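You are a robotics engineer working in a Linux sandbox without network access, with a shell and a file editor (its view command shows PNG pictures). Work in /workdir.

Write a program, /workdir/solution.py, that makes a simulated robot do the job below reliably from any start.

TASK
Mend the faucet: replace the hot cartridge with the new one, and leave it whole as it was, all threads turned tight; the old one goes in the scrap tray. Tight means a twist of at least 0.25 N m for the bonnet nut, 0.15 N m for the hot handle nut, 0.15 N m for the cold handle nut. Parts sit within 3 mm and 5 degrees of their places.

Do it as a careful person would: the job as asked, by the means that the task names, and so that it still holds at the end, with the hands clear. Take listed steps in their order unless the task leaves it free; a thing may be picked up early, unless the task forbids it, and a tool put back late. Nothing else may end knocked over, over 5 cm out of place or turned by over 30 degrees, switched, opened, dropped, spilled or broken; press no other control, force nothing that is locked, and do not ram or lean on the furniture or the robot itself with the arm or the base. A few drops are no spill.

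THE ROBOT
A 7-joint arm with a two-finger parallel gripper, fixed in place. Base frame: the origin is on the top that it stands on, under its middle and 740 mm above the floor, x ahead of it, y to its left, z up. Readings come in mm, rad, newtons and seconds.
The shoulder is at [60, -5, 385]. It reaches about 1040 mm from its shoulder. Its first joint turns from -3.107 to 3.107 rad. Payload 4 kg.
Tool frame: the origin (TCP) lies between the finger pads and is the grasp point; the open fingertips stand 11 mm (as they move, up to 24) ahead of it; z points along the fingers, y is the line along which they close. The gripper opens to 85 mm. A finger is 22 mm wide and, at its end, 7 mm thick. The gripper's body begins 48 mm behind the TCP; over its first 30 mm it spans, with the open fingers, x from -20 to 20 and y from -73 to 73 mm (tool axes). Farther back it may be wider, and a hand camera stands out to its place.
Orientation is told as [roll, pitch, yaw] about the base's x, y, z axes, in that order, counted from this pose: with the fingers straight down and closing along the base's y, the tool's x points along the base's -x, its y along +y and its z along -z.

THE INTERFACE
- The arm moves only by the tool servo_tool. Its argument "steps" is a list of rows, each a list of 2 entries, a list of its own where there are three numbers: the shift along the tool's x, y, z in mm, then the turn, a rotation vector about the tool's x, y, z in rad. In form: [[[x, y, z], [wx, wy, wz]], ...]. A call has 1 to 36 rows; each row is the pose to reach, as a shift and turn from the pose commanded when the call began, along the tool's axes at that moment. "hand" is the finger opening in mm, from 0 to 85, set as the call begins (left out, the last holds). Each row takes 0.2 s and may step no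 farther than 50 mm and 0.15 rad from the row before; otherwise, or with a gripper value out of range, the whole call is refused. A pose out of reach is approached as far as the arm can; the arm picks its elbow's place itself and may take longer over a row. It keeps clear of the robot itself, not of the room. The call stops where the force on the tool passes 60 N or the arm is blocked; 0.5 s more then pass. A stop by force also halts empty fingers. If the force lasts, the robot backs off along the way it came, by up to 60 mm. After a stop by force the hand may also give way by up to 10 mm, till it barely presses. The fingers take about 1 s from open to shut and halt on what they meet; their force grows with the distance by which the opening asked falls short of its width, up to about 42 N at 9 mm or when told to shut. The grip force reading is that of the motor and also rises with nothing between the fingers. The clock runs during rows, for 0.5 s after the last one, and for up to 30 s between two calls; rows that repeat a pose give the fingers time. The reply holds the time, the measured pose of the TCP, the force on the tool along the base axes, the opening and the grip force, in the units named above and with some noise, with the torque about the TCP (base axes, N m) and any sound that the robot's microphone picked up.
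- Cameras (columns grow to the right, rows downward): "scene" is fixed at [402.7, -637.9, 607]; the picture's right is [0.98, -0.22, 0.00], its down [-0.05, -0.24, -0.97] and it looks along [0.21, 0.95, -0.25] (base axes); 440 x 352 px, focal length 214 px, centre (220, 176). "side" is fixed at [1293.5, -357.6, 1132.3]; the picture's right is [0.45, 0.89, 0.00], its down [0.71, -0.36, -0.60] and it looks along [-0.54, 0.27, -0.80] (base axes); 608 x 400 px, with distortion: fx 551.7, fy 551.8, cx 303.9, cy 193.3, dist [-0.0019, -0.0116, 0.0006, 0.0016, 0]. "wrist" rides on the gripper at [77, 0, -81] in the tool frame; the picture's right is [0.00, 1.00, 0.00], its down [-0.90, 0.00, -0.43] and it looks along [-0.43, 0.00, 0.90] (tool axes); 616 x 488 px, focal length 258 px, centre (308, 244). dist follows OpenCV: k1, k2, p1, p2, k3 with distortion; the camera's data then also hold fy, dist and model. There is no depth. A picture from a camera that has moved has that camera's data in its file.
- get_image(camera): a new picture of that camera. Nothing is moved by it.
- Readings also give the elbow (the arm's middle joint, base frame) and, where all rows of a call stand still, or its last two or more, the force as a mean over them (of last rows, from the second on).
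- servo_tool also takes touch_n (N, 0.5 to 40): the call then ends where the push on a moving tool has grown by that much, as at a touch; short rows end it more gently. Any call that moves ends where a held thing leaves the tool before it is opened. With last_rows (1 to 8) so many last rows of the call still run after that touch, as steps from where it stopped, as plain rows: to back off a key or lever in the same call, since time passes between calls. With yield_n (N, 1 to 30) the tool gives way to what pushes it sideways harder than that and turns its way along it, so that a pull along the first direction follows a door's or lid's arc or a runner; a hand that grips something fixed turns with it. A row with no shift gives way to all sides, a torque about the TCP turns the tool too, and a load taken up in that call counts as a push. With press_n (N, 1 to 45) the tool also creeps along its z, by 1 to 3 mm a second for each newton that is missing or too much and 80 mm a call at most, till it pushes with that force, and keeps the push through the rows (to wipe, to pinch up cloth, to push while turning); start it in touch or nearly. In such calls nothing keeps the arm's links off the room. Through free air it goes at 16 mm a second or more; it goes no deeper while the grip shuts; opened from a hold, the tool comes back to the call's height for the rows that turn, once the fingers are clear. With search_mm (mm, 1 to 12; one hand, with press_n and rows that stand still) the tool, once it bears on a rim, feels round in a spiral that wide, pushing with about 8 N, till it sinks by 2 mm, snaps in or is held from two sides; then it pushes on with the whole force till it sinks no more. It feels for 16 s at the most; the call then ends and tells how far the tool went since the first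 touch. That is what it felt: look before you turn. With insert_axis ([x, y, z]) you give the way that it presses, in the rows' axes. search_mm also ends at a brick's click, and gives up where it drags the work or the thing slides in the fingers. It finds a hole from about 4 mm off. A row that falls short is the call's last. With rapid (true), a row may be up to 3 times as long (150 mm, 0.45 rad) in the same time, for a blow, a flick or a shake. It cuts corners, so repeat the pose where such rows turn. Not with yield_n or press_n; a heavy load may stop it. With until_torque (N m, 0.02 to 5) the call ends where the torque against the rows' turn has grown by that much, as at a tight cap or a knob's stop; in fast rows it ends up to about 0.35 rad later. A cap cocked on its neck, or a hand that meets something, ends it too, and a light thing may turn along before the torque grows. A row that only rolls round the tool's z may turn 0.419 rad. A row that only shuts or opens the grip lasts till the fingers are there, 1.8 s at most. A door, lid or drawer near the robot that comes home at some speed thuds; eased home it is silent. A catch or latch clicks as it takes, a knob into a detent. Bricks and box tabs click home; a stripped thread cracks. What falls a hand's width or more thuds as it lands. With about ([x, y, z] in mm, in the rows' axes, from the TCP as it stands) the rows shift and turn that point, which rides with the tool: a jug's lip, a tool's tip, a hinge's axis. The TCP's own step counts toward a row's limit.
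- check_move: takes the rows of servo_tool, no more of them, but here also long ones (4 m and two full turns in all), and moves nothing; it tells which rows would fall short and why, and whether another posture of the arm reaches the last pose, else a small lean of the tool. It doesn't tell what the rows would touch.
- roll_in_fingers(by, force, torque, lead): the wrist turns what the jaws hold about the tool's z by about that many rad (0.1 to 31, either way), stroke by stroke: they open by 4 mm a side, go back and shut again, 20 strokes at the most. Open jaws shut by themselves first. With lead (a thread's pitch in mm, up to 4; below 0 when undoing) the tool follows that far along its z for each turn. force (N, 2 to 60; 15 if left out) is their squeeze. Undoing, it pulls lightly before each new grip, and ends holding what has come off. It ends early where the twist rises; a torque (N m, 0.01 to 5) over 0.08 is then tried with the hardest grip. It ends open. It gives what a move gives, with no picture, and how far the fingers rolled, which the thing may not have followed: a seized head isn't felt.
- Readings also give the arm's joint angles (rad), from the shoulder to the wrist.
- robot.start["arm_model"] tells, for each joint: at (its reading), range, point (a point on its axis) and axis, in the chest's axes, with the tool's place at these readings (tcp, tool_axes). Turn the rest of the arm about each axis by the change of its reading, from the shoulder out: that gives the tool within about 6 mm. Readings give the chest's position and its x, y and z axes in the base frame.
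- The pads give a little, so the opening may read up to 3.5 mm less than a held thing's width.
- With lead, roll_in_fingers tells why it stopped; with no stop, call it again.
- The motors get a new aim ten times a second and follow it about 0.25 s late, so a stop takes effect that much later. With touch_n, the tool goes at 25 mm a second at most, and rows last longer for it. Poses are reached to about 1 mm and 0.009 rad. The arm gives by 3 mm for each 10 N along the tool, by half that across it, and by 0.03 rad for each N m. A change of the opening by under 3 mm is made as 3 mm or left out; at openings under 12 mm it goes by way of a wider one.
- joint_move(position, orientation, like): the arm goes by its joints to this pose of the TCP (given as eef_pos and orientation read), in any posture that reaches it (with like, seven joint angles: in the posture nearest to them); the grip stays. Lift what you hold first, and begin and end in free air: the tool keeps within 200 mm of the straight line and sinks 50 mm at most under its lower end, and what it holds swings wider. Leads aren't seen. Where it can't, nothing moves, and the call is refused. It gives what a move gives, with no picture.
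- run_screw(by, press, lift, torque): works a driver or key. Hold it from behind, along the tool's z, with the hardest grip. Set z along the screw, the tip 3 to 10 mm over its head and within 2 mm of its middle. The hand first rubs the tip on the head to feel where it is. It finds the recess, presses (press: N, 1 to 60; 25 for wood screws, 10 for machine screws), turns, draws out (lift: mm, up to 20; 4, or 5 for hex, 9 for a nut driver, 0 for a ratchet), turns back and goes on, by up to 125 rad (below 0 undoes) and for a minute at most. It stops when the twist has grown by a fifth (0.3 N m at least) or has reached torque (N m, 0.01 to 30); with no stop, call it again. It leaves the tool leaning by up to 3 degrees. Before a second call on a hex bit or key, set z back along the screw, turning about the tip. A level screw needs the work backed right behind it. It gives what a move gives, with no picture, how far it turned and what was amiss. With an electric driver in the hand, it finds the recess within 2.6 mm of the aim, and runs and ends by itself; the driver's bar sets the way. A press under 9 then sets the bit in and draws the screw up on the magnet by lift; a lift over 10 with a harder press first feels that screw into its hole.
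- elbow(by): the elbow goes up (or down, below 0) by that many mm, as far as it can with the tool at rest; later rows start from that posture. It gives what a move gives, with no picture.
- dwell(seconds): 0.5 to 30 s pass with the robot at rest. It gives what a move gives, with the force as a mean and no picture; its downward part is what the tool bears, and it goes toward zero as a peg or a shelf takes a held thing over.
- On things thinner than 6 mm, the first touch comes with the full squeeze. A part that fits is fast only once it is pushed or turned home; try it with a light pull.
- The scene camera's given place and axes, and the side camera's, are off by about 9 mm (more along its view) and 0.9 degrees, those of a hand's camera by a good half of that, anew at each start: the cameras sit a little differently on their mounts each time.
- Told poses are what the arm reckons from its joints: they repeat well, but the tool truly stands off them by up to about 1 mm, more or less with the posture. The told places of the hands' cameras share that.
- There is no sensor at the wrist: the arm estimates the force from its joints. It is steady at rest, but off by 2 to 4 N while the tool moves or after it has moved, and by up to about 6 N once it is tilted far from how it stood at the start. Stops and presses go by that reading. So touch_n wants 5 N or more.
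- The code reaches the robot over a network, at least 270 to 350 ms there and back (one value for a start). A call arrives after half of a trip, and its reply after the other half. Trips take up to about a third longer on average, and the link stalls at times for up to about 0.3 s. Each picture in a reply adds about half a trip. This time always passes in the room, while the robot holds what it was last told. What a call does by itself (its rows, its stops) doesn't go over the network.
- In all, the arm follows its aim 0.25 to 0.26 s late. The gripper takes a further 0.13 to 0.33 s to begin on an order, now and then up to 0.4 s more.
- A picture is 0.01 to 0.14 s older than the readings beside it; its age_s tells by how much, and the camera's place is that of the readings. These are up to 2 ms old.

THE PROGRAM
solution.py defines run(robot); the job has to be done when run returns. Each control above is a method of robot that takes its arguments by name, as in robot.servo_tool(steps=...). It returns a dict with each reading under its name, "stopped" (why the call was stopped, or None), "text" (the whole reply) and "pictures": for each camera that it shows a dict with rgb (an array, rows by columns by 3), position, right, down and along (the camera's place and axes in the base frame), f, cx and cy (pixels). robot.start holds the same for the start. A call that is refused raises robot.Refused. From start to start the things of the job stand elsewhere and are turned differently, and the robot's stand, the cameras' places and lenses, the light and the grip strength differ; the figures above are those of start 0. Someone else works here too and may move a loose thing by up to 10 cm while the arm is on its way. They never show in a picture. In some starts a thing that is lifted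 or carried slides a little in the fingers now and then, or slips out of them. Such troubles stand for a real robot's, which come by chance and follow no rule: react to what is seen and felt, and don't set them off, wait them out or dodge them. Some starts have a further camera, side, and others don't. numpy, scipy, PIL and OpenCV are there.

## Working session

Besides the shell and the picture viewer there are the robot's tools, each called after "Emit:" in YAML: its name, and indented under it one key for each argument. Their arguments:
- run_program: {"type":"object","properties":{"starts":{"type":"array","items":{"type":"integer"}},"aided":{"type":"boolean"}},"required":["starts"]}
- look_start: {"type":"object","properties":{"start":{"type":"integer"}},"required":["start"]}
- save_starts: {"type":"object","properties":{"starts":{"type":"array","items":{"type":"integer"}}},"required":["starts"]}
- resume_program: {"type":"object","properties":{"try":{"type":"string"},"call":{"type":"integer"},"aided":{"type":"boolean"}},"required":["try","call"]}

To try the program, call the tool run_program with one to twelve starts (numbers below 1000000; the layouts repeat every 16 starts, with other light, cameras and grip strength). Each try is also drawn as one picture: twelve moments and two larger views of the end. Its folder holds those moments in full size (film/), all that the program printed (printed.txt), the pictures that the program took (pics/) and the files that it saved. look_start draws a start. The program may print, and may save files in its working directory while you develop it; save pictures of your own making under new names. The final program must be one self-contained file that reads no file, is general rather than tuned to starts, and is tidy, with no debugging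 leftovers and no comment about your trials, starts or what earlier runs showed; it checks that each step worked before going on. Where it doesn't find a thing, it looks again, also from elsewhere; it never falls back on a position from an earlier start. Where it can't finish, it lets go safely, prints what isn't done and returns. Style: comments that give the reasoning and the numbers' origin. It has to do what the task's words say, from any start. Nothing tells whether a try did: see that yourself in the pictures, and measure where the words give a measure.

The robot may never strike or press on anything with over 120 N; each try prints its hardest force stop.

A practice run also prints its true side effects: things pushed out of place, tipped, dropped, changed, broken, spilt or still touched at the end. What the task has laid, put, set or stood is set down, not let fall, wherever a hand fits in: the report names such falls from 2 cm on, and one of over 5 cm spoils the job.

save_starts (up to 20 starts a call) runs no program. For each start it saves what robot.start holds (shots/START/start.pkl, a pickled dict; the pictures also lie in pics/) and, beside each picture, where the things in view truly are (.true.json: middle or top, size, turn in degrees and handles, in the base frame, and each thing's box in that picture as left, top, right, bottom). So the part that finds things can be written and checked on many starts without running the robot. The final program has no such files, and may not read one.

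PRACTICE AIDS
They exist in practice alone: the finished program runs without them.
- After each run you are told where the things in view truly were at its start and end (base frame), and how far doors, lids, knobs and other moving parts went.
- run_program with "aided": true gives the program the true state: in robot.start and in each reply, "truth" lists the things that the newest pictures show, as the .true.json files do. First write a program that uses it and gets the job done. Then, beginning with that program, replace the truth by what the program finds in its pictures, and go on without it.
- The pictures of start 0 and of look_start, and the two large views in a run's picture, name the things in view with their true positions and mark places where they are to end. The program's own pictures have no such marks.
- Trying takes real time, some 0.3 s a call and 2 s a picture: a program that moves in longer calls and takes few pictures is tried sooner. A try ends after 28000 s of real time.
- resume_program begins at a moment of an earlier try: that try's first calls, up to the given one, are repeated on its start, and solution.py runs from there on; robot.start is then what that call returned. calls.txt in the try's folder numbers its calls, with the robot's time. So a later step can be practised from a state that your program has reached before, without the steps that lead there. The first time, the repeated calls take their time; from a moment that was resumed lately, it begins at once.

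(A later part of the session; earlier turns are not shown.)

```bash
cd /workdir && sed -n 1,360p src/e_job.py
```

```text
# ---------------------------------------------------------------------------------------- planning

# What the hand keeps from other things: where there is room, where there is enough, and at the least.
ROOMY, ENOUGH, TIGHT = 15.0, 5.0, 2.0
# Above this height of the TCP the hand clears everything on the table, the leaflet (265) included.
HIGH = 340.0
LEANS = (0, 0.15, -0.15, 0.3, -0.3, 0.45, -0.45, 0.65, 0.9)
# Near the table the camera limits the lean to about -0.6 and the wrist to about 1.1. So a part is turned
# by a quarter at a time: taken at one of these leans and set down a quarter turn on.
TURNING_LEANS = (-0.55, -0.45, 1.02)

# A way to take a part: the tool's pose, the grip, the room left to the hand, the attitude in which to set
# the part down, and whether that brings it nearer to being held upright and squarely.
Plan = namedtuple("Plan", "pose grip room rest direct")


def facing(point, roll, pitch=0.0):
    """Tool axes over a point; with roll 0 the camera is on the side away from the base."""
    return tool_axes(bearing(point) + roll - np.pi, pitch)


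def hand_at(point, roll=0.0, pitch=0.0):
    return pulled_into_reach(Pose(np.array(point, float), facing(point, roll, pitch)))


def hand_over(point, height):
    """A pose that shows the point between the fingertips and the picture's top."""
    def off_centre(pose):
        x, _, z = pose.into(point) - CAMERA
        return abs(np.arctan2(-x, z) - 0.25)

    return min((hand_at(vec(*point[:2], height), 0, pitch) for pitch in np.arange(-0.3, 0.71, 0.1)), key=off_centre)


class Bench:
    """Where the things are, and what room they leave."""

    def __init__(self, faucet):
        self.faucet = faucet
        self.tray = self.leaflet = self.table_edge = None
        self.seats = {part: faucet.raised(part.seat) for part in COVERS + (OLD, NEW)}
        self.places = {part: self.seats[part] for part in COVERS + (OLD,)}

    def on_valve(self, place):
        return np.linalg.norm((place.p - self.faucet.p)[:2]) < 15 and place.p[2] > 50

    def in_tray(self, part):
        x, y, z = abs(self.tray.into(self.places[part].out(part.points))).max(axis=0)
        return x < TRAY_HALF[0] and y < TRAY_HALF[1] and z < part.height + TRAY_RIM

    def solids(self, without=None):
        return ([ROBOT_STAND] + faucet_solids(self.faucet)
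                + (leaflet_solids(self.leaflet) if self.leaflet else [])
                + (tray_solids(self.tray) if self.tray else [])
                + [solid for part, place in self.places.items() if part is not without for solid in part.solids(place)])

    def tops(self):
        return [TABLE, tray_floor(self.tray), deck_board(self.faucet)]

    def suspects(self, views, part):
        """Points where the pictures show something unknown, the most striking first."""
        xs, ys = np.arange(-420, 720, 3.0), np.arange(self.table_edge + 12, 450, 3.0)
        grid = self.faucet.out(np.stack([*np.meshgrid(xs, ys), np.zeros((len(ys), len(xs)))], axis=-1))
        solids = self.solids(without=part) + [tray_floor(self.tray)]
        found = [spot for top in self.tops() for spot in odd_spots(views, grid, top, min(part.size, 22), solids)]
        return [point for _, point in sorted(found, key=lambda spot: -spot[0]) if np.linalg.norm(point) < 1000]

    def identify(self, views, part, guesses):
        """The best fit that starts from one of these places. On the valve it may rise, elsewhere slide."""
        def free(place):
            yaw = [0.15 * UP] if part.spoke or not on_end(place) else []
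            return freedoms([5 * UP] if self.on_valve(place) else 3 * np.eye(3)[:2], yaw)

        fits = [refine(views, part, guess, free(guess), self.solids(without=part)) for guess in guesses]
        return max(fits, key=lambda fit: fit.score, default=NO_FIT)

    def fit_at(self, views, part, point):
        """The best fit of the part at rest on whatever lies under the point."""
        top = max((top for top in self.tops() if top.top < point[2] and top.distance(vec(*point[:2], top.top)) < 1),
                  key=lambda top: top.top)
        solids = self.solids(without=part)
        views = views_of(views, point, solids)
        return self.identify(views, part, scan(views, part, vec(*point[:2], top.top), top, solids))

    def fit_on_valve(self, views, part):
        """It may have dropped back over the stem, unless what it would hide there shows better than it does."""
        seat = self.seats[part]
        views = views_of(views, seat.out(part.height * UP), [])
        standing = [attitude for attitude in part.attitudes if attitude[2, 2] > 0.9] if views else []
        fit = self.identify(views, part, [Pose(seat.p + rise * UP, R) for rise in (2, 12) for R in standing[::2]])
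        hidden = [(other, place) for other, place in self.places.items()
                  if other is not part and fit.place and part.contains(fit.place.into(place.out(other.middle)))]
        return fit if all(self.identify(views, other, [place]).score < fit.score for other, place in hidden) else NO_FIT

    def route(self, start, goal, points, roll):
        """Rows up, across and down, as low as the things on the way allow."""
        solids = self.solids() + [TABLE]
        for height in np.arange(min(start.p[2], goal.p[2]), HIGH + 60, 20):
            a, b = (pulled_into_reach(pose.raised(max(height - pose.p[2], 0))) for pose in (start, goal))
            across = [a] + sweep(a, b, 22, roll)
            if clearance(solids, across, points) >= 10:
                break
        return straight(start, a, 20) + across + straight(b, goal, 20)

    def vantage(self, point, roll, distance):
        """A pose that shows the point just beyond the fingertips, from this far or as near as there is room."""
        solids = self.solids() + [TABLE]
        for farther, pitch in product(np.arange(0, 250, 30), (0, 0.3)):
            R = facing(point, roll, pitch)
            pose = pulled_into_reach(Pose(point - R @ (CAMERA + (distance + farther) * vec(-0.3, 0, 0.95)), R))
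            if clearance(solids, [pose], hand_points(85)) > 25:
                break
        return pose

    def room_for(self, pose, grip):
        """What the open hand keeps from other things on its way to the pose."""
        if not in_reach(pose):
            return -np.inf
        hover = pose.backed(grip.way_in)
        way = [pose, pose.backed(grip.way_in / 2), hover, hover.raised(30), hover.raised(70)]
        return min(clearance(self.solids(without=grip.part), way, hand_points(grip.opening)), ROOMY)

    def plan(self, part, place, lean, aside=0.0, higher=0.0, turning=False):
        """The best yaw for a grip of this kind, or None. The fingers close level and square to the part's axis."""
        tilt = place.tilt
        quarters = int(tilt > 2) if turning else round(tilt / (TURN / 4))
        if part.spoke:
            # Upright it is held between its spokes; otherwise by their ends, which leaning pads can reach.
            first, count = place.yaw + (tilt < STANDING) * TURN / 8, 4
        else:
            first, count = (place.yaw, 24) if on_end(place) else (np.arctan2(*place.axis[1::-1]), 2)
        plans = []
        for yaw in first + np.arange(count) * TURN / count:
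            R = tool_axes(yaw, lean)
            sideways = unit((R[:, 0] * (0.5 - lean) if on_end(place) else place.axis) * [1, 1, 0])
            # The handle cannot lie on its side; set on edge a little past upright, it tips onto its underside.
            turn = rot(swing(place.axis, (UP, unit(sideways + 0.25 * UP * bool(part.spoke)), -UP)[quarters]))
            pose, grip = grip_on(part, place, R, aside, higher, turn[2])
            hand, body = pose.out(hand_points(round(grip.width))), place.out(part.points)
            if all((hand @ up).min() > (body @ up).min() for up in (UP, turn[2])):
                direct = turning or (tilt < STANDING and not (lean or aside or higher))
                plans.append(Plan(pose, grip, self.room_for(pose, grip), turn @ place.R, direct))
        return max(plans, key=lambda plan: plan.room - lean_and_roll(plan.pose)[1] ** 2, default=None)

    def plans(self, part, place):
        """Ways to take the part that leave the hand some room: direct ones, then ever more awkward ones."""
        standing = place.tilt < STANDING
        kinds = [] if standing else [(lean, 0, 0, True) for lean in TURNING_LEANS]
        kinds += sorted(product(LEANS, (0, 6, -6), (0, 10) if standing and part.height > 50 else (0,)),
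                        key=lambda kind: abs(kind[0]) + abs(kind[1]) / 25 + kind[2] / 30)
        cramped = []
        for plan in filter(None, (self.plan(part, place, *kind) for kind in kinds)):
            if plan.room >= ENOUGH:
                yield plan
            elif plan.room >= TIGHT:
                cramped.append(plan)
        yield from sorted(cramped, key=lambda plan: -plan.room)

    def stance(self, grip, place):
        """The best tool pose with the held part at the place, at any yaw that will do, and the room there."""
        # The handle goes back as it was, spoke for spoke, unless the wrist cannot turn that far.
        count, weight = (4, 6) if grip.part.spoke and self.on_valve(place) else (24, 1)
        poses = [(abs(spin), leaned_into_reach(place.spun(spin, place.out(grip.part.middle)) @ grip.held.inverse()))
                 for spin in wrap(np.arange(count) * TURN / count)]
        rated = [(self.room_for(pose, grip), spin, pose) for spin, pose in poses]
        room, _, pose = max(rated, key=lambda option: option[0] - weight * option[1] - lean_and_roll(option[2])[1] ** 2)
        return pose, room

    def free_spots(self, part, near):
        """Places on the table, best first: near the point, with room all round, and well off the edge."""
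        grid = np.array(list(product(np.arange(-400, 601, 15), np.arange(self.table_edge + 52, 320, 15), [0.0])))
        spots = self.faucet.out(grid)
        solids = self.solids(without=part) + [tray_floor(self.tray)]
        # The hand needs room over the new cartridge while all the rest stands about.
        solids += [post(self.places[NEW], 0, 0, 50, 0, 80)] if part is not NEW and NEW in self.places else []
        room = np.min([solid.distance(spots + height * UP) for solid in solids for height in (5, 50)], axis=0)
        reach = np.linalg.norm((spots - SHOULDER)[:, :2], axis=1)
        cost = (np.linalg.norm((spots - near)[:, :2], axis=1) + 3 * np.maximum(70 - room, 0)
                + 1.5 * np.maximum(self.table_edge + 110 - grid[:, 1], 0))
        usable = (room > 45) & (reach > REACH[0] + 15) & (reach < REACH[1] - 40)
        return spots[usable][np.argsort(cost[usable])]

    def parking(self, grip, rest, near):
        """A tool pose that rests the held part on the table where it can be taken again directly."""
        for spot in self.free_spots(grip.part, near):
            pose, room = self.stance(grip, grip.part.resting(rest, spot))
            place = upright(spot) if grip.part.spoke else pose @ grip.held
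            kind = (0,) if place.tilt < STANDING else (TURNING_LEANS[0], 0, 0, True)
            again = room >= 10 and self.plan(grip.part, place, *kind)
            if again and again.room >= 8:
                return pose
        raise Failure(f"there is no room on the table for the {grip.part.name}")

    def tray_stance(self, grip, rest):
        """A tool pose that rests the held part in the tray, as near to its middle as can be; or None."""
        spots = np.array(list(product((0, -20, 20, -40, 40), (0, -13, 13, -26, 26), [TRAY_FLOOR])))
        for spot in spots[np.argsort(np.linalg.norm(spots, axis=1))]:
            pose, room = self.stance(grip, grip.part.resting(rest, self.tray.out(spot)))
            if room >= 8 and clearance(self.solids(without=grip.part), [pose], grip.body) >= 8:
                return pose
        return None

    def way_out(self, start, grip):
        """Rows that lift the held part by 60 mm, first sideways where something overhangs it."""
        start, solids, options = start.raised(3), self.solids(), []
        for shift in np.vstack([np.zeros(3)] + [ring(distance, 12) for distance in (10, 25, 45)]):
            aside = start.shifted(shift)
            rows = straight(start, aside, 5) + straight(aside, pulled_into_reach(aside.raised(60)), 10)
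            room = min(clearance(solids, rows, hand_points(round(grip.width))), clearance(solids, rows, grip.body) + 4, 8)
            above = min(clearance(solids, rows[-6:] + [rows[-1].raised(50)], grip.body), 8)
            options.append((room + above - 0.03 * np.linalg.norm(shift), rows))
        return [start] + max(options, key=lambda option: option[0])[1]


# --------------------------------------------------------------------------------------------- job

# Both threads take four turns. A stroke of the wrist goes from this roll to its opposite.
THREAD_TURNS, STROKE_ROLL = 4, 2.2
# The share of its outline that a part's edges must match.
MATCH = 0.25
# The score that a part needs in three close pictures: about half of what the smallest gets in shadow.
EVIDENCE = 60.0


class Job:
    def __init__(self, robot):
        self.arm = Arm(robot)
        self.mount_error = upright([0, 0, 0])
        self.bench = self.grip = self.rest = None

    # -- looking

    def travel(self, goal):
        points = np.vstack([hand_points(round(self.arm.opening))] + ([self.grip.body] if self.grip else []))
        self.arm.glide(self.bench.route(self.arm.aim, goal, points, self.arm.roll))

    def look(self):
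        return View(self.arm.picture(), self.arm.pose, self.arm.opening, self.mount_error)

    def look_from(self, pose):
        if self.bench:
            self.travel(pose)
        else:
            self.arm.glide(sweep(self.arm.aim, pose, 35, self.arm.roll))
        return self.look()

    def look_round(self, point, distance):
        rolls = vec(1.4, 0, -1.4) * (1 if self.arm.roll > 0 else -1)
        return [self.look_from(self.bench.vantage(point, roll, distance)) for roll in rolls]

    def find_faucet(self):
        """Looks from the start, then from ahead of the base, in a widening round."""
        def lookouts():
            yield self.look()
            for angle, roll in ((0, 0), (0, -1.3), (0, 1.3), (-0.5, 0), (0.5, 0), (1, 0), (-1, 0)):
                yield self.look_from(hand_at(vec(60 + 400 * np.cos(angle), 400 * np.sin(angle), HIGH + 20), roll, 0.3))

        for view in lookouts():
            for guess in spot_faucet(view):
                overviews = self.measure_faucet(guess)
                if overviews:
                    return overviews
        raise Failure("the faucet was not found")

    def measure_faucet(self, guess):
        """Calibrates on the index discs, from high up along the deck and then from all round the hot one."""
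        sightings = []

        def sight(pose):
            view = self.look_from(pose)
            for disc, colour in ((HOT_DISC, view.red), (COLD_DISC, view.blue)):
                for centre in find_discs(view, colour, guess.out(disc), 40)[:1]:
                    sightings.append((view, disc, view.project(centre)))
            return view

        overviews = [sight(hand_over(guess.out([x, 0, 0]), HIGH)) for x in (340, 120, -80)]
        if len(sightings) < 3:
            return None
        self.mount_error, guess, _ = calibrate(sightings, guess)
        close_ups = [sight(hand_at(guess.out([0, 0, height]), roll)) for roll, height in
                     ((-1, 290), (-1.4, 240), (-2.1, 180), (-1.05, 180), (0, 180), (1.05, 180), (2.1, 180), (1.4, 240))]
        self.mount_error, faucet, miss = calibrate(sightings, guess)
        if miss > 1.5 or len(sightings) < 8:
            return None
        for view in overviews + close_ups:
            view.camera = view.told @ self.mount_error
        self.bench = Bench(faucet)
        # The handle turns freely on the stem, so the way that its spokes point has to be noted.
        guesses = [self.bench.seats[HANDLE].spun(yaw, faucet.p) for yaw in np.arange(-0.6, 0.7, 0.4)]
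        fit = max((refine(close_ups[1:], HANDLE, guess, freedoms([UP], [0.2 * UP]), NUT.solids(self.bench.seats[NUT]))
                   for guess in guesses), key=lambda fit: fit.score)
        self.bench.seats[HANDLE] = self.bench.places[HANDLE] = upright(guesses[0].p, fit.place.yaw)
        return overviews

    def survey(self, views):
        bench = self.bench
        leaflet, score = find_leaflet(views, bench.faucet)
        bench.leaflet = leaflet if score > 0.3 else None
        bench.table_edge = find_table_edge(views, bench.faucet)
        self.find_tray(views, bench.faucet.out([150, 50, 0]), 450)
        if not self.find_in(views, NEW, []):
            self.search(NEW, bench.faucet.out([250, 0, 0]))

    def find_tray(self, views, near, within):
        lookouts = [self.bench.faucet.out([x, y, 0]) for x in (450, 150, -200) for y in (0, 200)]
        while True:
            tray, score = find_tray(views, near, within)
            if score > 0.5:
                self.bench.tray = tray
                return
            if not lookouts:
                raise Failure("the scrap tray was not found")
            near, within = lookouts.pop(0), 250
            views = [self.look_from(hand_over(near, HIGH))]

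    def examine(self, part, guess):
        """Looks closely at a place from three sides, and notes the part's place if it is there."""
        bench, middle = self.bench, guess.out(part.middle)
        bench.places[part] = guess
        views = self.look_round(middle, 175)
        del bench.places[part]
        fit = bench.fit_on_valve(views, part) if bench.on_valve(guess) else bench.fit_at(views, part, middle)
        if fit.score < 0.5 * EVIDENCE:
            return False
        # It may lean on something; then it fits clearly better once it is free to tilt and rise.
        turns = 0.2 * fit.place.R.T[:2 + bool(part.spoke)]
        loose = refine(views, part, fit.place, freedoms(4 * np.eye(3), turns), bench.solids())
        fit = loose if loose.score > 1.15 * fit.score else fit
        if fit.score < EVIDENCE or fit.agreement < 1.2 * MATCH:
            return False
        overturned = part.spoke and shows_underside(views, fit.place)
        bench.places[part] = fit.place @ Pose(2 * part.middle, rot([np.pi, 0, 0])) if overturned else fit.place
        return True

    def find_in(self, views, part, tried):
        """Examines the two likeliest places of the part in these pictures, apart from those tried before."""
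        def new(point):
            return all(np.linalg.norm(point - other) > 30 for other in tried)

        bench = self.bench
        fits = [bench.fit_at(views, part, point) for point in list(filter(new, bench.suspects(views, part)))[:5]]
        for fit in sorted(fits + [bench.fit_on_valve(views, part)], key=lambda fit: -fit.score)[:2]:
            if fit.score > 0.5 * EVIDENCE and new(fit.place.out(part.middle)):
                if self.examine(part, fit.place):
                    return True
                tried.append(fit.place.out(part.middle))
        return False

    def search(self, part, near):
        """Looks for a lost part round this point, then over the rest of the table."""
        bench, tried = self.bench, []
        bench.places.pop(part, None)
        grid = bench.faucet.out(list(product(np.arange(-300, 601, 200), (bench.table_edge + 60, 110, 300), [0])))
        grid = grid[(np.linalg.norm(grid, axis=1) < 900) & (ROBOT_STAND.distance(grid) > 40)]
        for centre in [near * [1, 1, 0], *sorted(grid, key=lambda point: np.linalg.norm(point - near))]:
            if self.find_in(self.look_round(centre, 290), part, tried):
                return
        raise Failure(f"the {part.name} was not found")
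```

```bash
cd /workdir && sed -n 360,700p src/e_job.py
```

```text
        raise Failure(f"the {part.name} was not found")

    def track(self, part):
        """Notes where the part is now; True if one picture from here showed it within 20 mm of its noted place."""
        view, place = self.look(), self.bench.places[part]
        shifts = level_grid(np.zeros(3), 20, 2.0).reshape(-1, 3)
        best = shifts[Sketch(view, part, place).score(freedoms(shifts), 1).argmax()]
        fit = self.bench.identify([view], part, [place, place.shifted(best)])
        if fit.shown < 0.3:
            return True
        if fit.agreement > MATCH:
            self.bench.places[part] = fit.place
        else:
            self.search(part, place.out(part.middle))
        return fit.agreement > MATCH

    # -- taking and leaving

    def hover(self, pose, grip):
        self.arm.grip(grip.opening)
        self.travel(pulled_into_reach(pose.backed(grip.way_in)))

    def go_round(self, pose, grip):
        """From above the part to the pose, with the open fingers round it."""
        self.arm.settle(pulled_into_reach(pose.backed(grip.way_in - 4)))
        if self.arm.feel(pose, 8, 4):
            raise Mishap("the fingers met something on their way to it")

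    def close_on(self, width):
        self.arm.grip(0)
        if abs(self.arm.opening - width) > 5:
            raise Mishap(f"the fingers closed to {self.arm.opening:.0f} mm, not to {width:.0f}")

    def carry(self, grip, rest):
        self.grip, self.rest, self.arm.loaded = grip, rest, True
        del self.bench.places[grip.part]

    def let_go(self, place):
        grip, self.grip, self.arm.loaded = self.grip, None, False
        self.bench.places[grip.part] = place
        self.arm.grip(grip.opening)
        self.back_off(grip.way_in)

    def back_off(self, distance):
        goal = pulled_into_reach(self.arm.aim.backed(distance))
        self.arm.line(goal, 10)
        if np.linalg.norm(self.arm.pose.p - goal.p) > 2:
            self.arm.settle(goal)

    def approach(self, part, suits):
        """Comes to rest just over the part, wherever it has got to, and returns the plan for taking it."""
        places = self.bench.places
        for _ in range(5):
            plan = next(filter(suits, self.bench.plans(part, places[part])), None)
            if plan is None:
                raise Failure(f"the hand cannot get at the {part.name}")
            self.hover(plan.pose, plan.grip)
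            if self.bench.on_valve(places[part]):
                return plan
            before = places[part].out(part.points)
            if self.track(part) and np.linalg.norm(places[part].out(part.points) - before, axis=1).max() < 5:
                return plan._replace(pose=places[part] @ plan.grip.held.inverse())
        raise Mishap("it was never where it had been seen")

    def take(self, part, suits=bool):
        """Picks the part up as it lies; True if it is then held upright and squarely."""
        place = self.bench.places[part]
        if self.bench.on_valve(place) and part.lead:
            self.unscrew(part)
            self.lift_off()
            return True
        plan = self.approach(part, suits)
        self.go_round(plan.pose, plan.grip)
        self.close_on(plan.grip.width)
        # The pads have brought the part to their middle; a picture tells where it sits along them.
        tool, place = self.arm.pose, self.bench.places[part]
        place = place.shifted(-tool.into(place.out(part.middle))[1] * tool.R[:, 1])
        if not self.bench.on_valve(place):
            free = freedoms([2 * np.cross(tool.R[:, 1], UP)], [0.08 * UP] if part.spoke else [])
            fit = refine([self.look()], part, place, free)
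            place = fit.place if fit.agreement > MATCH else place
        self.carry(plan.grip._replace(held=tool.inverse() @ place), rot(swing(place.axis, plan.rest[:, 2])) @ place.R)
        self.lift_off()
        return plan.direct and place.tilt < STANDING

    def lift_off(self):
        start, place = self.arm.aim, self.arm.aim @ self.grip.held
        if self.bench.on_valve(place):
            # Slowly at first: the cartridge's seals hold it, and a cover has little play on the stem.
            rise = self.entry(self.grip.part) + 14 - place.p[2]
            first, last = (leaned_into_reach(start.raised(height)) for height in (min(rise, 18), rise))
            self.arm.glide(straight(start, first, 3) + straight(first, last, 8))
        else:
            self.arm.glide(self.bench.way_out(start, self.grip))

    @staticmethod
    def entry(part):
        """The height that its foot passes as it leaves the valve: the stem's top, or the bore's."""
        return STEM_TOP if part in COVERS else BORE_TOP

    def set_down(self, pose):
        self.travel(pulled_into_reach(pose.raised(25)))
        self.arm.settle(pulled_into_reach(pose.raised(18)))
        touched = self.arm.feel(leaned_into_reach(pose.raised(-16)))
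        # A part that sits off in the fingers touches early or late, but not by the height of another thing.
        early = self.arm.pose.p[2] - pose.p[2]
        if not touched or early > 13:
            raise Mishap("it did not come to rest where it should")
        self.let_go((self.arm.pose @ self.grip.held).raised(-early))

    def park(self):
        self.set_down(self.bench.parking(self.grip, self.rest, self.arm.aim.p))

    # -- the threads

    def on_thread(self, part, place, roll):
        return grip_on(part, place, facing(place.p, roll))

    def regrip(self, part, roll, raised):
        """Lets the threaded part be, rolls the wrist back and grips it again."""
        self.arm.grip(part.width + 9)
        self.arm.stroke(self.arm.roll - roll)
        self.arm.settle(self.on_thread(part, self.bench.seats[part].raised(raised), roll)[0])
        self.close_on(part.width)

    def unscrew(self, part):
        """Turns until the thread is run out and a light pull lifts the part."""
        seat = self.bench.seats[part]
        pose, grip = self.on_thread(part, seat, -STROKE_ROLL)
        self.hover(pose.raised(self.bench.places[part].p[2] - seat.p[2]), grip)
        self.go_round(pose, grip)
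        self.close_on(part.width)
        for turned in 2 * STROKE_ROLL * np.arange(1, 12):
            self.arm.stroke(-2 * STROKE_ROLL, part.lead)
            raised, pose = part.lead * min(turned / TURN, THREAD_TURNS), self.arm.aim
            if turned > THREAD_TURNS * TURN:
                if not self.arm.feel(leaned_into_reach(pose.raised(6)), 8, 1.5):
                    place = seat.raised(raised).spun(turned, seat.p)
                    return self.carry(grip._replace(held=pose.inverse() @ place), place.R)
                self.arm.line(pose)
            self.regrip(part, -STROKE_ROLL, raised)
        raise Failure(f"the {part.name} does not come off")

    def screw_on(self, part):
        """Quick strokes to just short of the seat; the rest is left to the twist."""
        left = (THREAD_TURNS - 0.15) * TURN
        while True:
            angle = min(self.arm.roll + STROKE_ROLL, left)
            self.arm.stroke(angle, part.lead)
            left -= angle
            if left < 0.01:
                return
            self.regrip(part, STROKE_ROLL, part.lead * left / TURN)

    def twist_home(self, part, place, angle):
        """Tightens until the nut twice running stands more than its twist; less more if the pads slip."""
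        stood = 0
        for margin in (1.6, 1.6, 1.6, 1.2, 1.2, 1.2):
            pose, grip = self.on_thread(part, place, 1.0)
            self.arm.grip(part.width + 9)
            self.arm.stroke(self.arm.roll - 1.0)
            self.arm.settle(pose)
            stood = stood + 1 if self.arm.twist(angle, margin * part.tight, part.lead) else 0
            if stood == 2:
                break
        self.back_off(grip.way_in)
        if stood < 2:
            raise Mishap("it did not get tight")

    # -- putting on

    def check_grip(self):
        """A slide along the pads shows as a shift up or down the picture; a still part's fit keeps to 0.4 mm."""
        view, place = self.look(), self.arm.pose @ self.grip.held
        fit = refine([view], self.grip.part, place, freedoms([4 * view.tool.R[:, 0]]))
        if fit.agreement < MATCH or np.linalg.norm(fit.place.p - place.p) > 1.2:
            raise Mishap("it has slid in the fingers")

    def put_on(self, part):
        """Lowers the held part over the stem, or into the valve, until it bears."""
        place = self.bench.seats[part].raised(part.lead * THREAD_TURNS)
        rise = self.entry(part) - place.p[2]
        self.travel(leaned_into_reach(self.bench.stance(self.grip, place)[0].raised(rise + 14)))
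        self.check_grip()
        pose, _ = self.bench.stance(self.grip, place)
        self.arm.settle(leaned_into_reach(pose.raised(rise + 6)))
        # The cartridge bears on its seals 15 mm before it is home.
        early = 18 if part is NEW else 2
        for _ in range(4):
            self.arm.feel(leaned_into_reach(pose.raised(-6)), 6, 2.5)
            if self.arm.pose.p[2] < pose.p[2] + early:
                return
            # The fits are under 1 mm, so it may have caught on an edge: feel round for the hole, then centre again.
            reached = self.arm.press(8, search_mm=3)
            self.arm.follow([leaned_into_reach(pose.raised(reached.p[2] - pose.p[2] + 1.5))])
        if self.arm.pose.p[2] > pose.p[2] + early + 4:
            raise Mishap("it did not go on")

    def press_home(self):
        """Pushes on the stem with the shut fingers; their height then tells whether the cartridge is home."""
        self.arm.grip(0)
        self.arm.feel(leaned_into_reach(self.arm.aim.backed(-35)))
        top = self.arm.press(40).out([0, 0, tip_lead(0)])[2]
        self.back_off(20)
        if abs(top - STEM_TOP) > 2.5:
            raise Mishap(f"its stem ends {top - STEM_TOP:.1f} mm from where it should")

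    def check_seat(self, part):
        """The part is on the stem, so one picture tells its height."""
        seat = self.bench.seats[part]
        fit = self.bench.identify([self.look()], part, [seat])
        if fit.agreement < MATCH or abs(fit.place.p[2] - seat.p[2]) > 2.5 or abs(wrap(fit.place.yaw - seat.yaw)) > 0.06:
            raise Mishap("it does not sit in its place")

    # -- the steps

    def take_off(self, part):
        while self.bench.places[part].out(part.points)[:, 2].min() > TRAY_RIM:
            self.take(part)
            self.park()
            self.track(part)

    def scrap(self, part):
        bench = self.bench
        if not bench.in_tray(part):
            self.take(part, lambda plan: bench.tray_stance(plan.grip, plan.rest))
            self.set_down(self.over_tray())
            self.track(part)
        if not bench.in_tray(part):
            raise Mishap("it did not stay in the tray")

    def over_tray(self):
        """Carries the part to the tray, wherever that has got to, and returns the pose that sets it down there."""
        bench = self.bench
        for _ in range(4):
            pose, before = bench.tray_stance(self.grip, self.rest), bench.tray
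            if pose is None:
                break
            self.find_tray([self.look_from(pulled_into_reach(pose.raised(70)))], before.p, 130)
            if np.linalg.norm(bench.tray.p - before.p) < 8:
                return bench.tray_stance(self.grip, self.rest) or pose
        raise Mishap("the tray was not where it had been seen")

    def fit(self, part):
        for _ in range(6):
            if self.take(part):
                break
            self.park()
            # What has been turned may tip or roll when it is let go.
            self.search(part, self.bench.places[part].out(part.middle))
        else:
            raise Failure(f"the {part.name} could not be gripped squarely")
        self.put_on(part)
        if part.lead:
            self.grip, self.arm.loaded = None, False
            self.bench.places[part] = self.bench.seats[part]
            self.screw_on(part)
            self.twist_home(part, self.bench.seats[part], 4.0)
        else:
            if part is NEW:
                self.arm.press(25)
            self.let_go(self.bench.seats[part])
        if part is NEW:
            self.press_home()
        else:
            self.check_seat(part)

    def check_cold(self):
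        """The cold nut was not undone, but it has to be tight as well."""
        place = self.bench.faucet @ upright([VALVE_SPACING, 0, NUT.seat])
        pose, grip = self.on_thread(NUT, place, 1.0)
        self.hover(pose, grip)
        self.go_round(pose, grip)
        self.twist_home(NUT, place, 0.4)

    def free_hand(self):
        """Parks what is still held and backs away from what is not; True if a part was parked."""
        self.arm.loaded = bool(self.grip) and self.arm.opening > 3
        if self.arm.loaded:
            self.lift_off()
            self.park()
            return True
        self.grip = None
        self.arm.grip(min(self.arm.opening + 20, 85))
        self.back_off(45)
        return False

    def persist(self, step, *parts):
        """Runs a step; after a mishap it frees the hand, finds the step's part again and starts over."""
        for attempt in range(10):
            try:
                if attempt:
                    # A part that has fallen needs a moment to come to rest.
                    self.arm.wait(2)
                    near = self.arm.pose.p
                    if not self.free_hand():
                        for part in parts:
                            self.search(part, near)
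                return step(*parts)
            except Mishap as mishap:
                print(f"{' '.join(part.name for part in parts) or 'cold handle nut'}: {mishap}")
        raise Failure("ten attempts went wrong")

    def steps(self):
        """The job: what each step is called, the step, and its part."""
        return ([(f"taking off the {part.name}", self.take_off, part) for part in COVERS]
                + [("scrapping the old cartridge", self.scrap, OLD)]
                + [(f"fitting the {part.name}", self.fit, part) for part in (NEW,) + COVERS[::-1]]
                + [("checking the cold handle nut", self.check_cold)])

    def stand_clear(self):
        """Leaves the hand empty and high. What cannot be parked is lowered until it bears before it is let go."""
        with suppress(Failure):
            if self.grip:
                self.free_hand()
        self.arm.loaded = False
        if self.grip:
            self.arm.feel(self.arm.aim.raised(-self.arm.aim.p[2]))
        self.arm.grip(min(self.arm.opening + 20, 85))
        back = pulled_into_reach(self.arm.aim.backed(40))
        self.arm.follow(straight(self.arm.aim, back, 10) + straight(back, pulled_into_reach(back.raised(max(HIGH - back.p[2], 0))), 20))


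def run(robot):
    job = Job(robot)
    to_do = job.steps()
    try:
        job.survey(job.find_faucet())
        while to_do:
            job.persist(*to_do[0][1:])
            to_do.pop(0)
        print("The faucet is mended.")
    except (Failure, robot.Refused) as problem:
        print(f"Stopped: {problem}. Not done: {', '.join(name for name, *_ in to_do)}.")
    job.stand_clear()
```

```bash
cd /workdir && ls dev runs && for f in dev/mk.sh dev/sub.py dev/dev.py dev/lib.py dev/t5.py dev/t6.py dev/t7.py dev/tail.py dev/log.py; do echo "=== $f"; cat $f; done
```

```text
dev:
base.py
dev.py
geo.py
lib.py
log.py
mk.sh
mont.py
sheet.py
sub.py
t1.py
t2.py
t3.py
t4.py
t5.py
t6.py
t7.py
tail.py
truth.py

runs:
002_start1
003_start0
004_start0
005_start0
006_start0
007_start0
008_start0
009_start0
010_start0
011_start0
012_start0
013_start0
014_start0
015_start0
015_start10
015_start4
015_start7
016_start1
016_start11
016_start13
016_start15
016_start3
016_start4
016_start5
016_start6
016_start8
016_start9
017_start0
017_start9
018_start1
018_start10
018_start11
018_start2
018_start4
018_start9
019_start1
020_start3
020_start5
021_start0
021_start6
021_start7
022_start10
022_start11
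022_start4
022_start9
023_start4
024_start4
=== dev/mk.sh
#!/bin/sh
cd /workdir && cat src/*.py dev/log.py dev/dev.py dev/$1.py > solution.py && python3 -m py_compile solution.py && echo built $1
=== dev/sub.py
def sub(path, old, new, count=1):
    path='/workdir/src/'+{'a':'a_geometry','b':'b_arm','c':'c_world','d':'d_vision','e':'e_job'}[path]+'.py' if len(path)==1 else path
    s=open(path).read()
    assert old in s, (path, old[:70])
    open(path,'w').write(s.replace(old,new,count))
def between(path, first, last, new):
    path='/workdir/src/'+{'a':'a_geometry','b':'b_arm','c':'c_world','d':'d_vision','e':'e_job'}[path]+'.py' if len(path)==1 else path
    s=open(path).read(); a=s.index(first); b=s.index(last,a) if last else len(s)
    open(path,'w').write(s[:a]+new+s[b:])
=== dev/dev.py
NAMES={NUT:'hot handle nut',HANDLE:'cross handle',BELL:'trim bell',BONNET:'bonnet nut',OLD:'hot cartridge',NEW:'new cartridge'}
import time as _time
VERBOSE=False
def r1(x): return np.round(np.asarray(x,float),1).tolist()
LAST=[None]
_refine=refine
def refine(views,part,*a,**k):
    LAST[0]=_refine(views,part,*a,**k); return LAST[0]
class LogBench(Bench):
    def identify(self,views,part,guesses):
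        LAST[0]=fit=super().identify(views,part,guesses)
        if fit.place: LOG[-1].setdefault('fits',[]).append((part.name,len(views),tuple(fit.place),*fit[1:]))
        self.last=fit
        return fit
Bench=LogBench
class Dev(Job):
    def __init__(self,robot):
        super().__init__(robot); JOB.append(self)
    def truth(self,part,near):
        c=[t for t in self.arm.robot.truth or [] if t['name']==NAMES[part]]
        return min(c,key=lambda t:np.linalg.norm(np.array(t['centre'])-near)) if c else None
    def say(self,tag,part,place,always=False,extra=''):
        mid=place.out(part.middle); t=self.truth(part,mid); tilt=round(np.degrees(place.tilt))
        LOG[-1].setdefault('notes',[]).append((tag,part.name,tuple(place),extra))
        if t is None:
            if always: print(' ',self.arm.robot.n,tag,part.name,np.round(mid).tolist(),'t',tilt,extra)
        elif always or VERBOSE or np.linalg.norm(t['centre']-mid)>2.5 or abs(t['tilt']-tilt)>3:
            print(' ',self.arm.robot.n,tag,part.name,'off',np.round(t['centre']-mid).tolist(),'t',t['tilt'],'vs',tilt,extra)
    def look(self):
        v=super().look()
        LOG[-1].update(places={p.name:tuple(x) for p,x in self.bench.places.items()} if self.bench else {},
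                       grip=(self.grip.part.name,tuple(self.grip.held),self.grip.width) if self.grip else None)
        return v
    def look_round(self,point,distance):
        views=super().look_round(point,distance); LOG[-1]['round']=(self.lost.name,point,distance); return views
    lost=NEW
    def search(self,part,near):
        self.lost=part; super().search(part,near)
    def track(self,part):
        n=self.arm.robot.n; ok=super().track(part); f=self.bench.last
        if ok: self.say('track',part,self.bench.places[part],f.agreement<0.33,f'{f.agreement:.2f} shown {f.shown:.2f}')
        else: print(' ',n+1,'TRACK LOST',part.name,[round(float(x),2) for x in LOG[n]['fits'][0][3:]])
        return ok
    def examine(self,part,guess):
        self.lost=part; ok=super().examine(part,guess); f=self.bench.last
        self.say('examine' if ok else 'EXAMINE NO',part,self.bench.places.get(part,f.place or guess),not ok or self.arm.robot.n>40 or f.agreement<0.4,f'{f.agreement:.2f} {f.score:.0f}')
        return ok
    def put_on(self,part):
        super().put_on(part)
        gap=(self.arm.pose@self.grip.held).p[2]-part.seat-part.lead*4-15*(part is NEW)
        if abs(gap)>2: print(' ',self.arm.robot.n,'on',part.name,round(gap,1))
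    def check_grip(self):
        try: super().check_grip()
        finally:
            place=self.arm.pose@self.grip.held; d=(LAST[0].place.p-place.p)@self.arm.pose.R[:,0]
            self.say('in hand',self.grip.part,place,abs(d)>0.7 or LAST[0].agreement<0.3,f'moved {d:.1f} {LAST[0].agreement:.2f}')
    def park(self):
        t0=(self.arm.aim@self.grip.held).tilt
        if t0>0.2: print(' ',self.arm.robot.n,'park',self.grip.part.name,round(np.degrees(t0)),'->',round(np.degrees(Pose(0,self.rest).tilt)))
        super().park()
JOB=[]; _run=run; Job=Dev
def run(robot):
    try: _run(Logged(robot))
    finally:
        print('calls',JOB[-1].arm.robot.n,'cpu',round(_time.process_time())); dump(JOB[-1])
=== dev/lib.py
import sys,pickle,glob,os
sys.path.insert(0,'/workdir/dev')
for _f in sorted(glob.glob('/workdir/src/*.py')): exec(compile(open(_f).read(),_f,'exec'))
IDENT=Pose(np.zeros(3),np.eye(3))
def load(run):
    d=pickle.load(open(f'/workdir/runs/{run}/log.pkl','rb')); last=None; out=[]
    M=Pose(*d['mount']) if 'mount' in d else IDENT
    for e in d['log']:
        if 'eef_pos' in e: last=e
        if 'pic' in e and last is not None:
            e['last']=last; out.append(e)
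    return (Pose(*d['faucet']) if 'faucet' in d else None),M,out
def tool_of(e): return Pose(np.array(e['eef_pos'],float),Rotation.from_euler('xyz',e['orientation']).as_matrix()@FINGERS_DOWN)
def view_of(e,M):
    p=dict(e['pic']); p['rgb']=cv2.imdecode(p['png'],1); return View(p,tool_of(e['last']),e['last']['opening'],M)
def bgr(v): return np.ascontiguousarray(v.rgb[...,::-1]).astype(np.uint8)
def draw(im,v,pts,c=(0,255,0),r=1,k=1):
    for u in v.project(np.reshape(pts,(-1,3))):
        if np.isfinite(u).all() and abs(u).max()<3000: cv2.circle(im,tuple(int(x*16) for x in (u+.5)*k-.5),int(r*16),c,-1,cv2.LINE_AA,4)
def sheet(ims,cols,out='/tmp/a.png',sc=1):
    ims=[cv2.resize(i,None,fx=sc,fy=sc,interpolation=cv2.INTER_AREA if sc<1 else cv2.INTER_CUBIC) for i in ims]
    while len(ims)%cols: ims.append(np.zeros_like(ims[0]))
    cv2.imwrite(out,np.vstack([np.hstack(ims[i:i+cols]) for i in range(0,len(ims),cols)]))
PARTS={p.name:p for p in (NUT,HANDLE,BELL,BONNET,OLD,NEW)}
TNAME={'handle nut':'hot handle nut','old cartridge':'hot cartridge'}
def crop(v,part,place,size=260,mm=None,pts=True,also=None):
    c=place.out([0,0,part.height/2]); u=v.project(c); mm=mm or max(part.height,2*part.radius)*1.25+14
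    w=max(int(v.focal/v.camera.into(c)[2]*mm),8); k=size/w
    A=np.array([[k,0,size/2-k*u[0]],[0,k,size/2-k*u[1]]]); im=cv2.warpAffine(bgr(v),A,(size,size),flags=cv2.INTER_CUBIC)
    for pl,col in ((also,(0,0,255)),(place if pts else None,(0,255,0))):
        if pl is None: continue
        for q in v.project(Sketch(v,part,pl).points)@A[:,:2].T+A[:,2]: cv2.circle(im,tuple(int(x*16) for x in q),14,col,-1,cv2.LINE_AA,4)
    return im
def truth_of(e,part,near):
    c=[t for t in e.get('truth') or [] if t['name']==TNAME.get(part.name,part.name)]
    return min(c,key=lambda t:np.linalg.norm(np.array(t['centre'])-near)) if c else None
def bench_of(run,e=None):
    d=pickle.load(open(f'/workdir/runs/{run}/log.pkl','rb')); b=Bench(Pose(*d['faucet']))
    b.tray=d['tray'] and Pose(*d['tray']); b.leaflet=d['leaflet'] and Pose(*d['leaflet']); b.table_edge=d['edge']
    b.seats[HANDLE]=b.places[HANDLE]=Pose(*d['handle'])
    if e is not None and e.get('places'): b.places={PARTS[k]:Pose(*v) for k,v in e['places'].items()}
    return b
=== dev/t5.py

=== dev/t6.py
class Dropper(Dev):
    """drops parts on purpose to exercise the recovery"""
    def __init__(self,robot):
        super().__init__(robot)
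        self.rng=np.random.default_rng(int(abs(robot.start['eef_pos'][0])*10)+SEED); self.dropped=set()
    def travel(self,goal):
        if self.grip and self.grip.part not in self.dropped and self.grip.part.name in DROP and np.linalg.norm((goal.p-self.arm.aim.p)[:2])>40:
            part=self.grip.part; self.dropped.add(part)
            points=np.vstack([hand_points(round(self.arm.opening)),self.grip.body])
            rows=self.bench.route(self.arm.aim,goal,points,self.arm.roll)
            far=[i for i,r in enumerate(rows) if self.bench.faucet.into(r.p)[1]>-70 and np.linalg.norm((r.p-self.bench.faucet.p)[:2])>40 and r.p[2]>LOW] or [len(rows)//2]
            k=far[-1] if LATE else int(self.rng.choice(far)); self.arm.glide(rows[:k+1])
            self.arm.line(pulled_into_reach(Pose(self.arm.aim.p+15*UP,self.arm.aim.R@rot([0,self.rng.uniform(*LEAN),0]))))
            print(' ',self.arm.robot.n,'DROP',part.name,np.round(self.bench.faucet.into(self.arm.aim.p)).tolist())
            self.arm.loaded=False; self.arm.grip(self.arm.opening+15); self.arm.grip(0); self.arm.loaded=True
            raise Mishap('test drop')
        super().travel(goal)
SEED=0; DROP=('handle nut','trim bell','bonnet nut','new cartridge','old cartridge','cross handle'); LEAN=(0,0.7); LOW=90; LATE=False
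Job=Dropper
=== dev/t7.py
def run(robot):
    arm=Arm(robot); seat=upright([679.8,-310.6,56])
    pose,grip=grip_on(OLD,seat,facing(seat.p,np.pi,LEAN)); print(pose.p,pose.axis,lean_and_roll(pose))
    pose,grip=max((grip_on(OLD,seat,facing(seat.p,r,l)) for r in (0,) for l in (LEAN,-LEAN)),key=lambda o:-np.linalg.norm(wrist_of(o[0])[:2]))
    print(pose.p,pose.axis,lean_and_roll(pose),in_reach(pose))
    arm.line(pose.backed(50)); arm.settle(pose.backed(45)); arm.feel(pose,8,4); arm.grip(0); start=arm.aim
    for h in range(3,34,3):
        arm.follow([start.raised(h)],**OPT)
        r=arm.reply; print(h,r1(arm.pose.p-start.p),r['contact_force'],r['wrist_torque'],r['opening'],np.round(rotvec(arm.pose.R@start.R.T),3),(r['stopped'] or '')[:40])
    robot.get_image(camera='wrist')
OPT={}; LEAN=0.6
=== dev/tail.py
import sys,pickle,numpy as np
# tail.py run from to [truth name]
L=pickle.load(open(f'/workdir/runs/{sys.argv[1]}/log.pkl','rb'))['log']
a,b=int(sys.argv[2]),int(sys.argv[3]); name=sys.argv[4] if len(sys.argv)>4 else None
if a<0: a+=len(L)+1; b=len(L)
for e in L[a-1:b]:
    t=[(t['centre'],t['tilt'],t['yaw']) for t in e.get('truth') or [] if t['name']==name]
    if 'eef_pos' in e and len(t)>1: t=[min(t,key=lambda x:np.linalg.norm(np.array(x[0][:2])-e['eef_pos'][:2]))]
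    st=[s for s in e['stack'] if s not in('servo','follow','glide','<lambda>','carry','picture')][:2]
    if 'eef_pos' in e: print(e['n'],e['time'],'/'.join(st),e['rows'],e['args'] or '',e['eef_pos'],'F',e['contact_force'],'Tz',e['wrist_torque'][2],'o',e['opening'],*t,(e['stopped'] or '')[:110],e.get('sound',''))
    else: print(e['n'],'pic',e['tag'],*t)
=== dev/log.py


# ---- dev logging
import pickle, inspect
LOG = []
class Logged:
    def __init__(self, robot):
        self._r = robot; self.start = robot.start; self.Refused = robot.Refused; self.truth = robot.start.get('truth'); self.n = 0
    def __getattr__(self, name):
        f = getattr(self._r, name)
        def call(**k):
            r = f(**k); self.n += 1
            if r.get('truth') is not None: self.truth = r['truth']
            st = [s.function for s in inspect.stack(0)[1:9]]
            e = {a: b for a, b in r.items() if a != 'pictures'}
            e.update(n=self.n, call=name, stack=st, args={a: b for a, b in k.items() if a != 'steps'}, rows=len(k.get('steps', [])), tag=TAG[0])
            if r.get('pictures', {}).get('wrist'):
                p = dict(r['pictures']['wrist']); p['png'] = cv2.imencode('.png', p.pop('rgb'))[1]; e['pic'] = p
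            LOG.append(e)
            return r
        return call
TAG = ['']
def dump(job=None):
    extra = {}
    if job is not None and job.bench is not None:
        b = job.bench
        extra = dict(faucet=tuple(b.faucet), mount=tuple(job.mount_error), tray=b.tray and tuple(b.tray), leaflet=b.leaflet and tuple(b.leaflet), edge=b.table_edge, handle=tuple(b.seats[HANDLE]))
    pickle.dump(dict(log=LOG, **extra), open('log.pkl', 'wb'))
```

```bash
cd /workdir && python3 dev/tail.py 022_start4 138 175 'hot cartridge' | cut -c1-220
```

```text
138 pic 
139 364.0 grip/hover 1 {'hand': 37.0} [444.5, -262.4, 63.7] F [-2.0, -2.3, -1.6] Tz 0.0 o 37.3  
140 369.3 travel/hover 21  [680.0, -310.2, 170.2] F [-0.7, -2.0, 0.3] Tz -0.2 o 37.3  
141 370.6 line/settle 2  [679.8, -311.0, 165.9] F [-0.8, -2.0, 1.3] Tz -0.2 o 37.3  
142 371.9 line/settle 2  [679.7, -311.1, 166.5] F [1.3, -2.5, 1.3] Tz -0.2 o 37.3  
143 375.6 feel/go_round 14 {'touch_n': 8} [679.7, -310.9, 117.8] F [-0.5, -1.7, 1.9] Tz -0.1 o 37.3  
144 377.3 grip/close_on 1 {'hand': 0.0} [679.8, -310.9, 118.1] F [-0.6, -2.4, 2.1] Tz 0.01 o 12.7  
145 380.4 lift_off/take 11  [677.6, -308.9, 119.5] F [19.1, -11.1, -18.3] Tz -0.13 o 12.7  
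146 383.4 travel/look_from 22  [685.9, -314.6, 252.5] F [-0.8, -1.7, 3.7] Tz -0.12 o 0.0 stopped in row 5: the held thing left the tool; the commanded pose is now the measured one 
147 386.2 wait/persist 0 {'seconds': 2} [682.4, -313.1, 238.6] F [-0.5, -0.3, 1.1] Tz -0.01 o 0.0  
148 387.7 grip/free_hand 1 {'hand': 20.0} [682.4, -313.1, 238.6] F [-0.4, -0.2, 1.2] Tz 0.01 o 20.0  
149 389.8 line/back_off 6  [681.6, -312.1, 283.6] F [-0.4, 0.0, -1.5] Tz 0.1 o 20.0  
150 391.0 line/settle 2  [683.4, -314.4, 297.3] F [-2.0, -1.7, -0.1] Tz 0.16 o 20.0  
151 395.1 travel/look_from 16  [679.7, -322.9, 194.5] F [-0.9, -1.9, -0.3] Tz -0.05 o 20.0  
152 pic  ([677.0, -311.0, 97.0], 5, 136.0)
153 399.9 travel/look_from 16  [691.5, -317.1, 194.8] F [-1.2, -2.1, -1.0] Tz -0.2 o 20.0 ([677.0, -311.0, 97.0], 5, 136.0)  
154 pic  ([677.0, -311.0, 97.0], 5, 136.0)
155 404.5 travel/look_from 16  [688.1, -305.4, 194.3] F [-1.0, -1.4, -0.3] Tz 0.05 o 20.0 ([677.0, -311.0, 97.0], 5, 136.0)  
156 pic  ([677.0, -311.0, 97.0], 5, 136.0)
157 416.7 travel/look_from 22  [543.1, 55.2, 196.7] F [1.6, -3.1, -1.0] Tz -0.1 o 20.0 ([677.0, -311.0, 97.0], 5, 136.0)  
158 420.4 travel/look_from 14  [438.4, 134.1, 96.5] F [-0.9, -1.8, 1.9] Tz 0.01 o 20.0 ([677.0, -311.0, 97.0], 5, 136.0)  
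159 pic 
160 425.1 travel/look_from 16  [410.0, 148.2, 97.3] F [-0.8, -1.6, 0.3] Tz -0.12 o 20.0  
161 pic 
162 429.8 travel/look_from 16  [419.3, 178.5, 96.8] F [0.2, -2.0, 0.0] Tz -0.07 o 20.0  
163 pic 
164 435.7 travel/look_from 13  [328.5, 311.6, 96.4] F [-0.8, -1.9, -0.3] Tz -0.04 o 20.0  
165 pic 
166 440.4 travel/look_from 16  [331.8, 280.4, 96.3] F [0.0, 0.3, -1.6] Tz -0.01 o 20.0  
167 pic 
168 445.2 travel/look_from 16  [363.3, 278.3, 95.8] F [-2.5, -0.2, -0.5] Tz -0.16 o 20.0  
169 pic 
170 453.9 travel/look_from 22  [575.6, 146.1, 195.3] F [-1.3, -0.5, -2.2] Tz 0.02 o 20.0  
171 459.3 travel/look_from 23  [723.8, -261.4, 176.9] F [-1.3, -2.0, 0.6] Tz 0.1 o 20.0  
172 pic  ([677.0, -311.0, 97.0], 5, 136.0)
173 464.0 travel/look_from 16  [720.2, -268.7, 177.2] F [-1.2, -0.9, -0.7] Tz -0.12 o 20.0 ([677.0, -311.0, 97.0], 5, 136.0)  
174 pic  ([677.0, -311.0, 97.0], 5, 136.0)
175 468.9 travel/look_from 16  [717.2, -276.6, 178.3] F [-1.8, -0.6, 1.1] Tz 0.01 o 20.0 ([677.0, -311.0, 97.0], 5, 136.0)  
```

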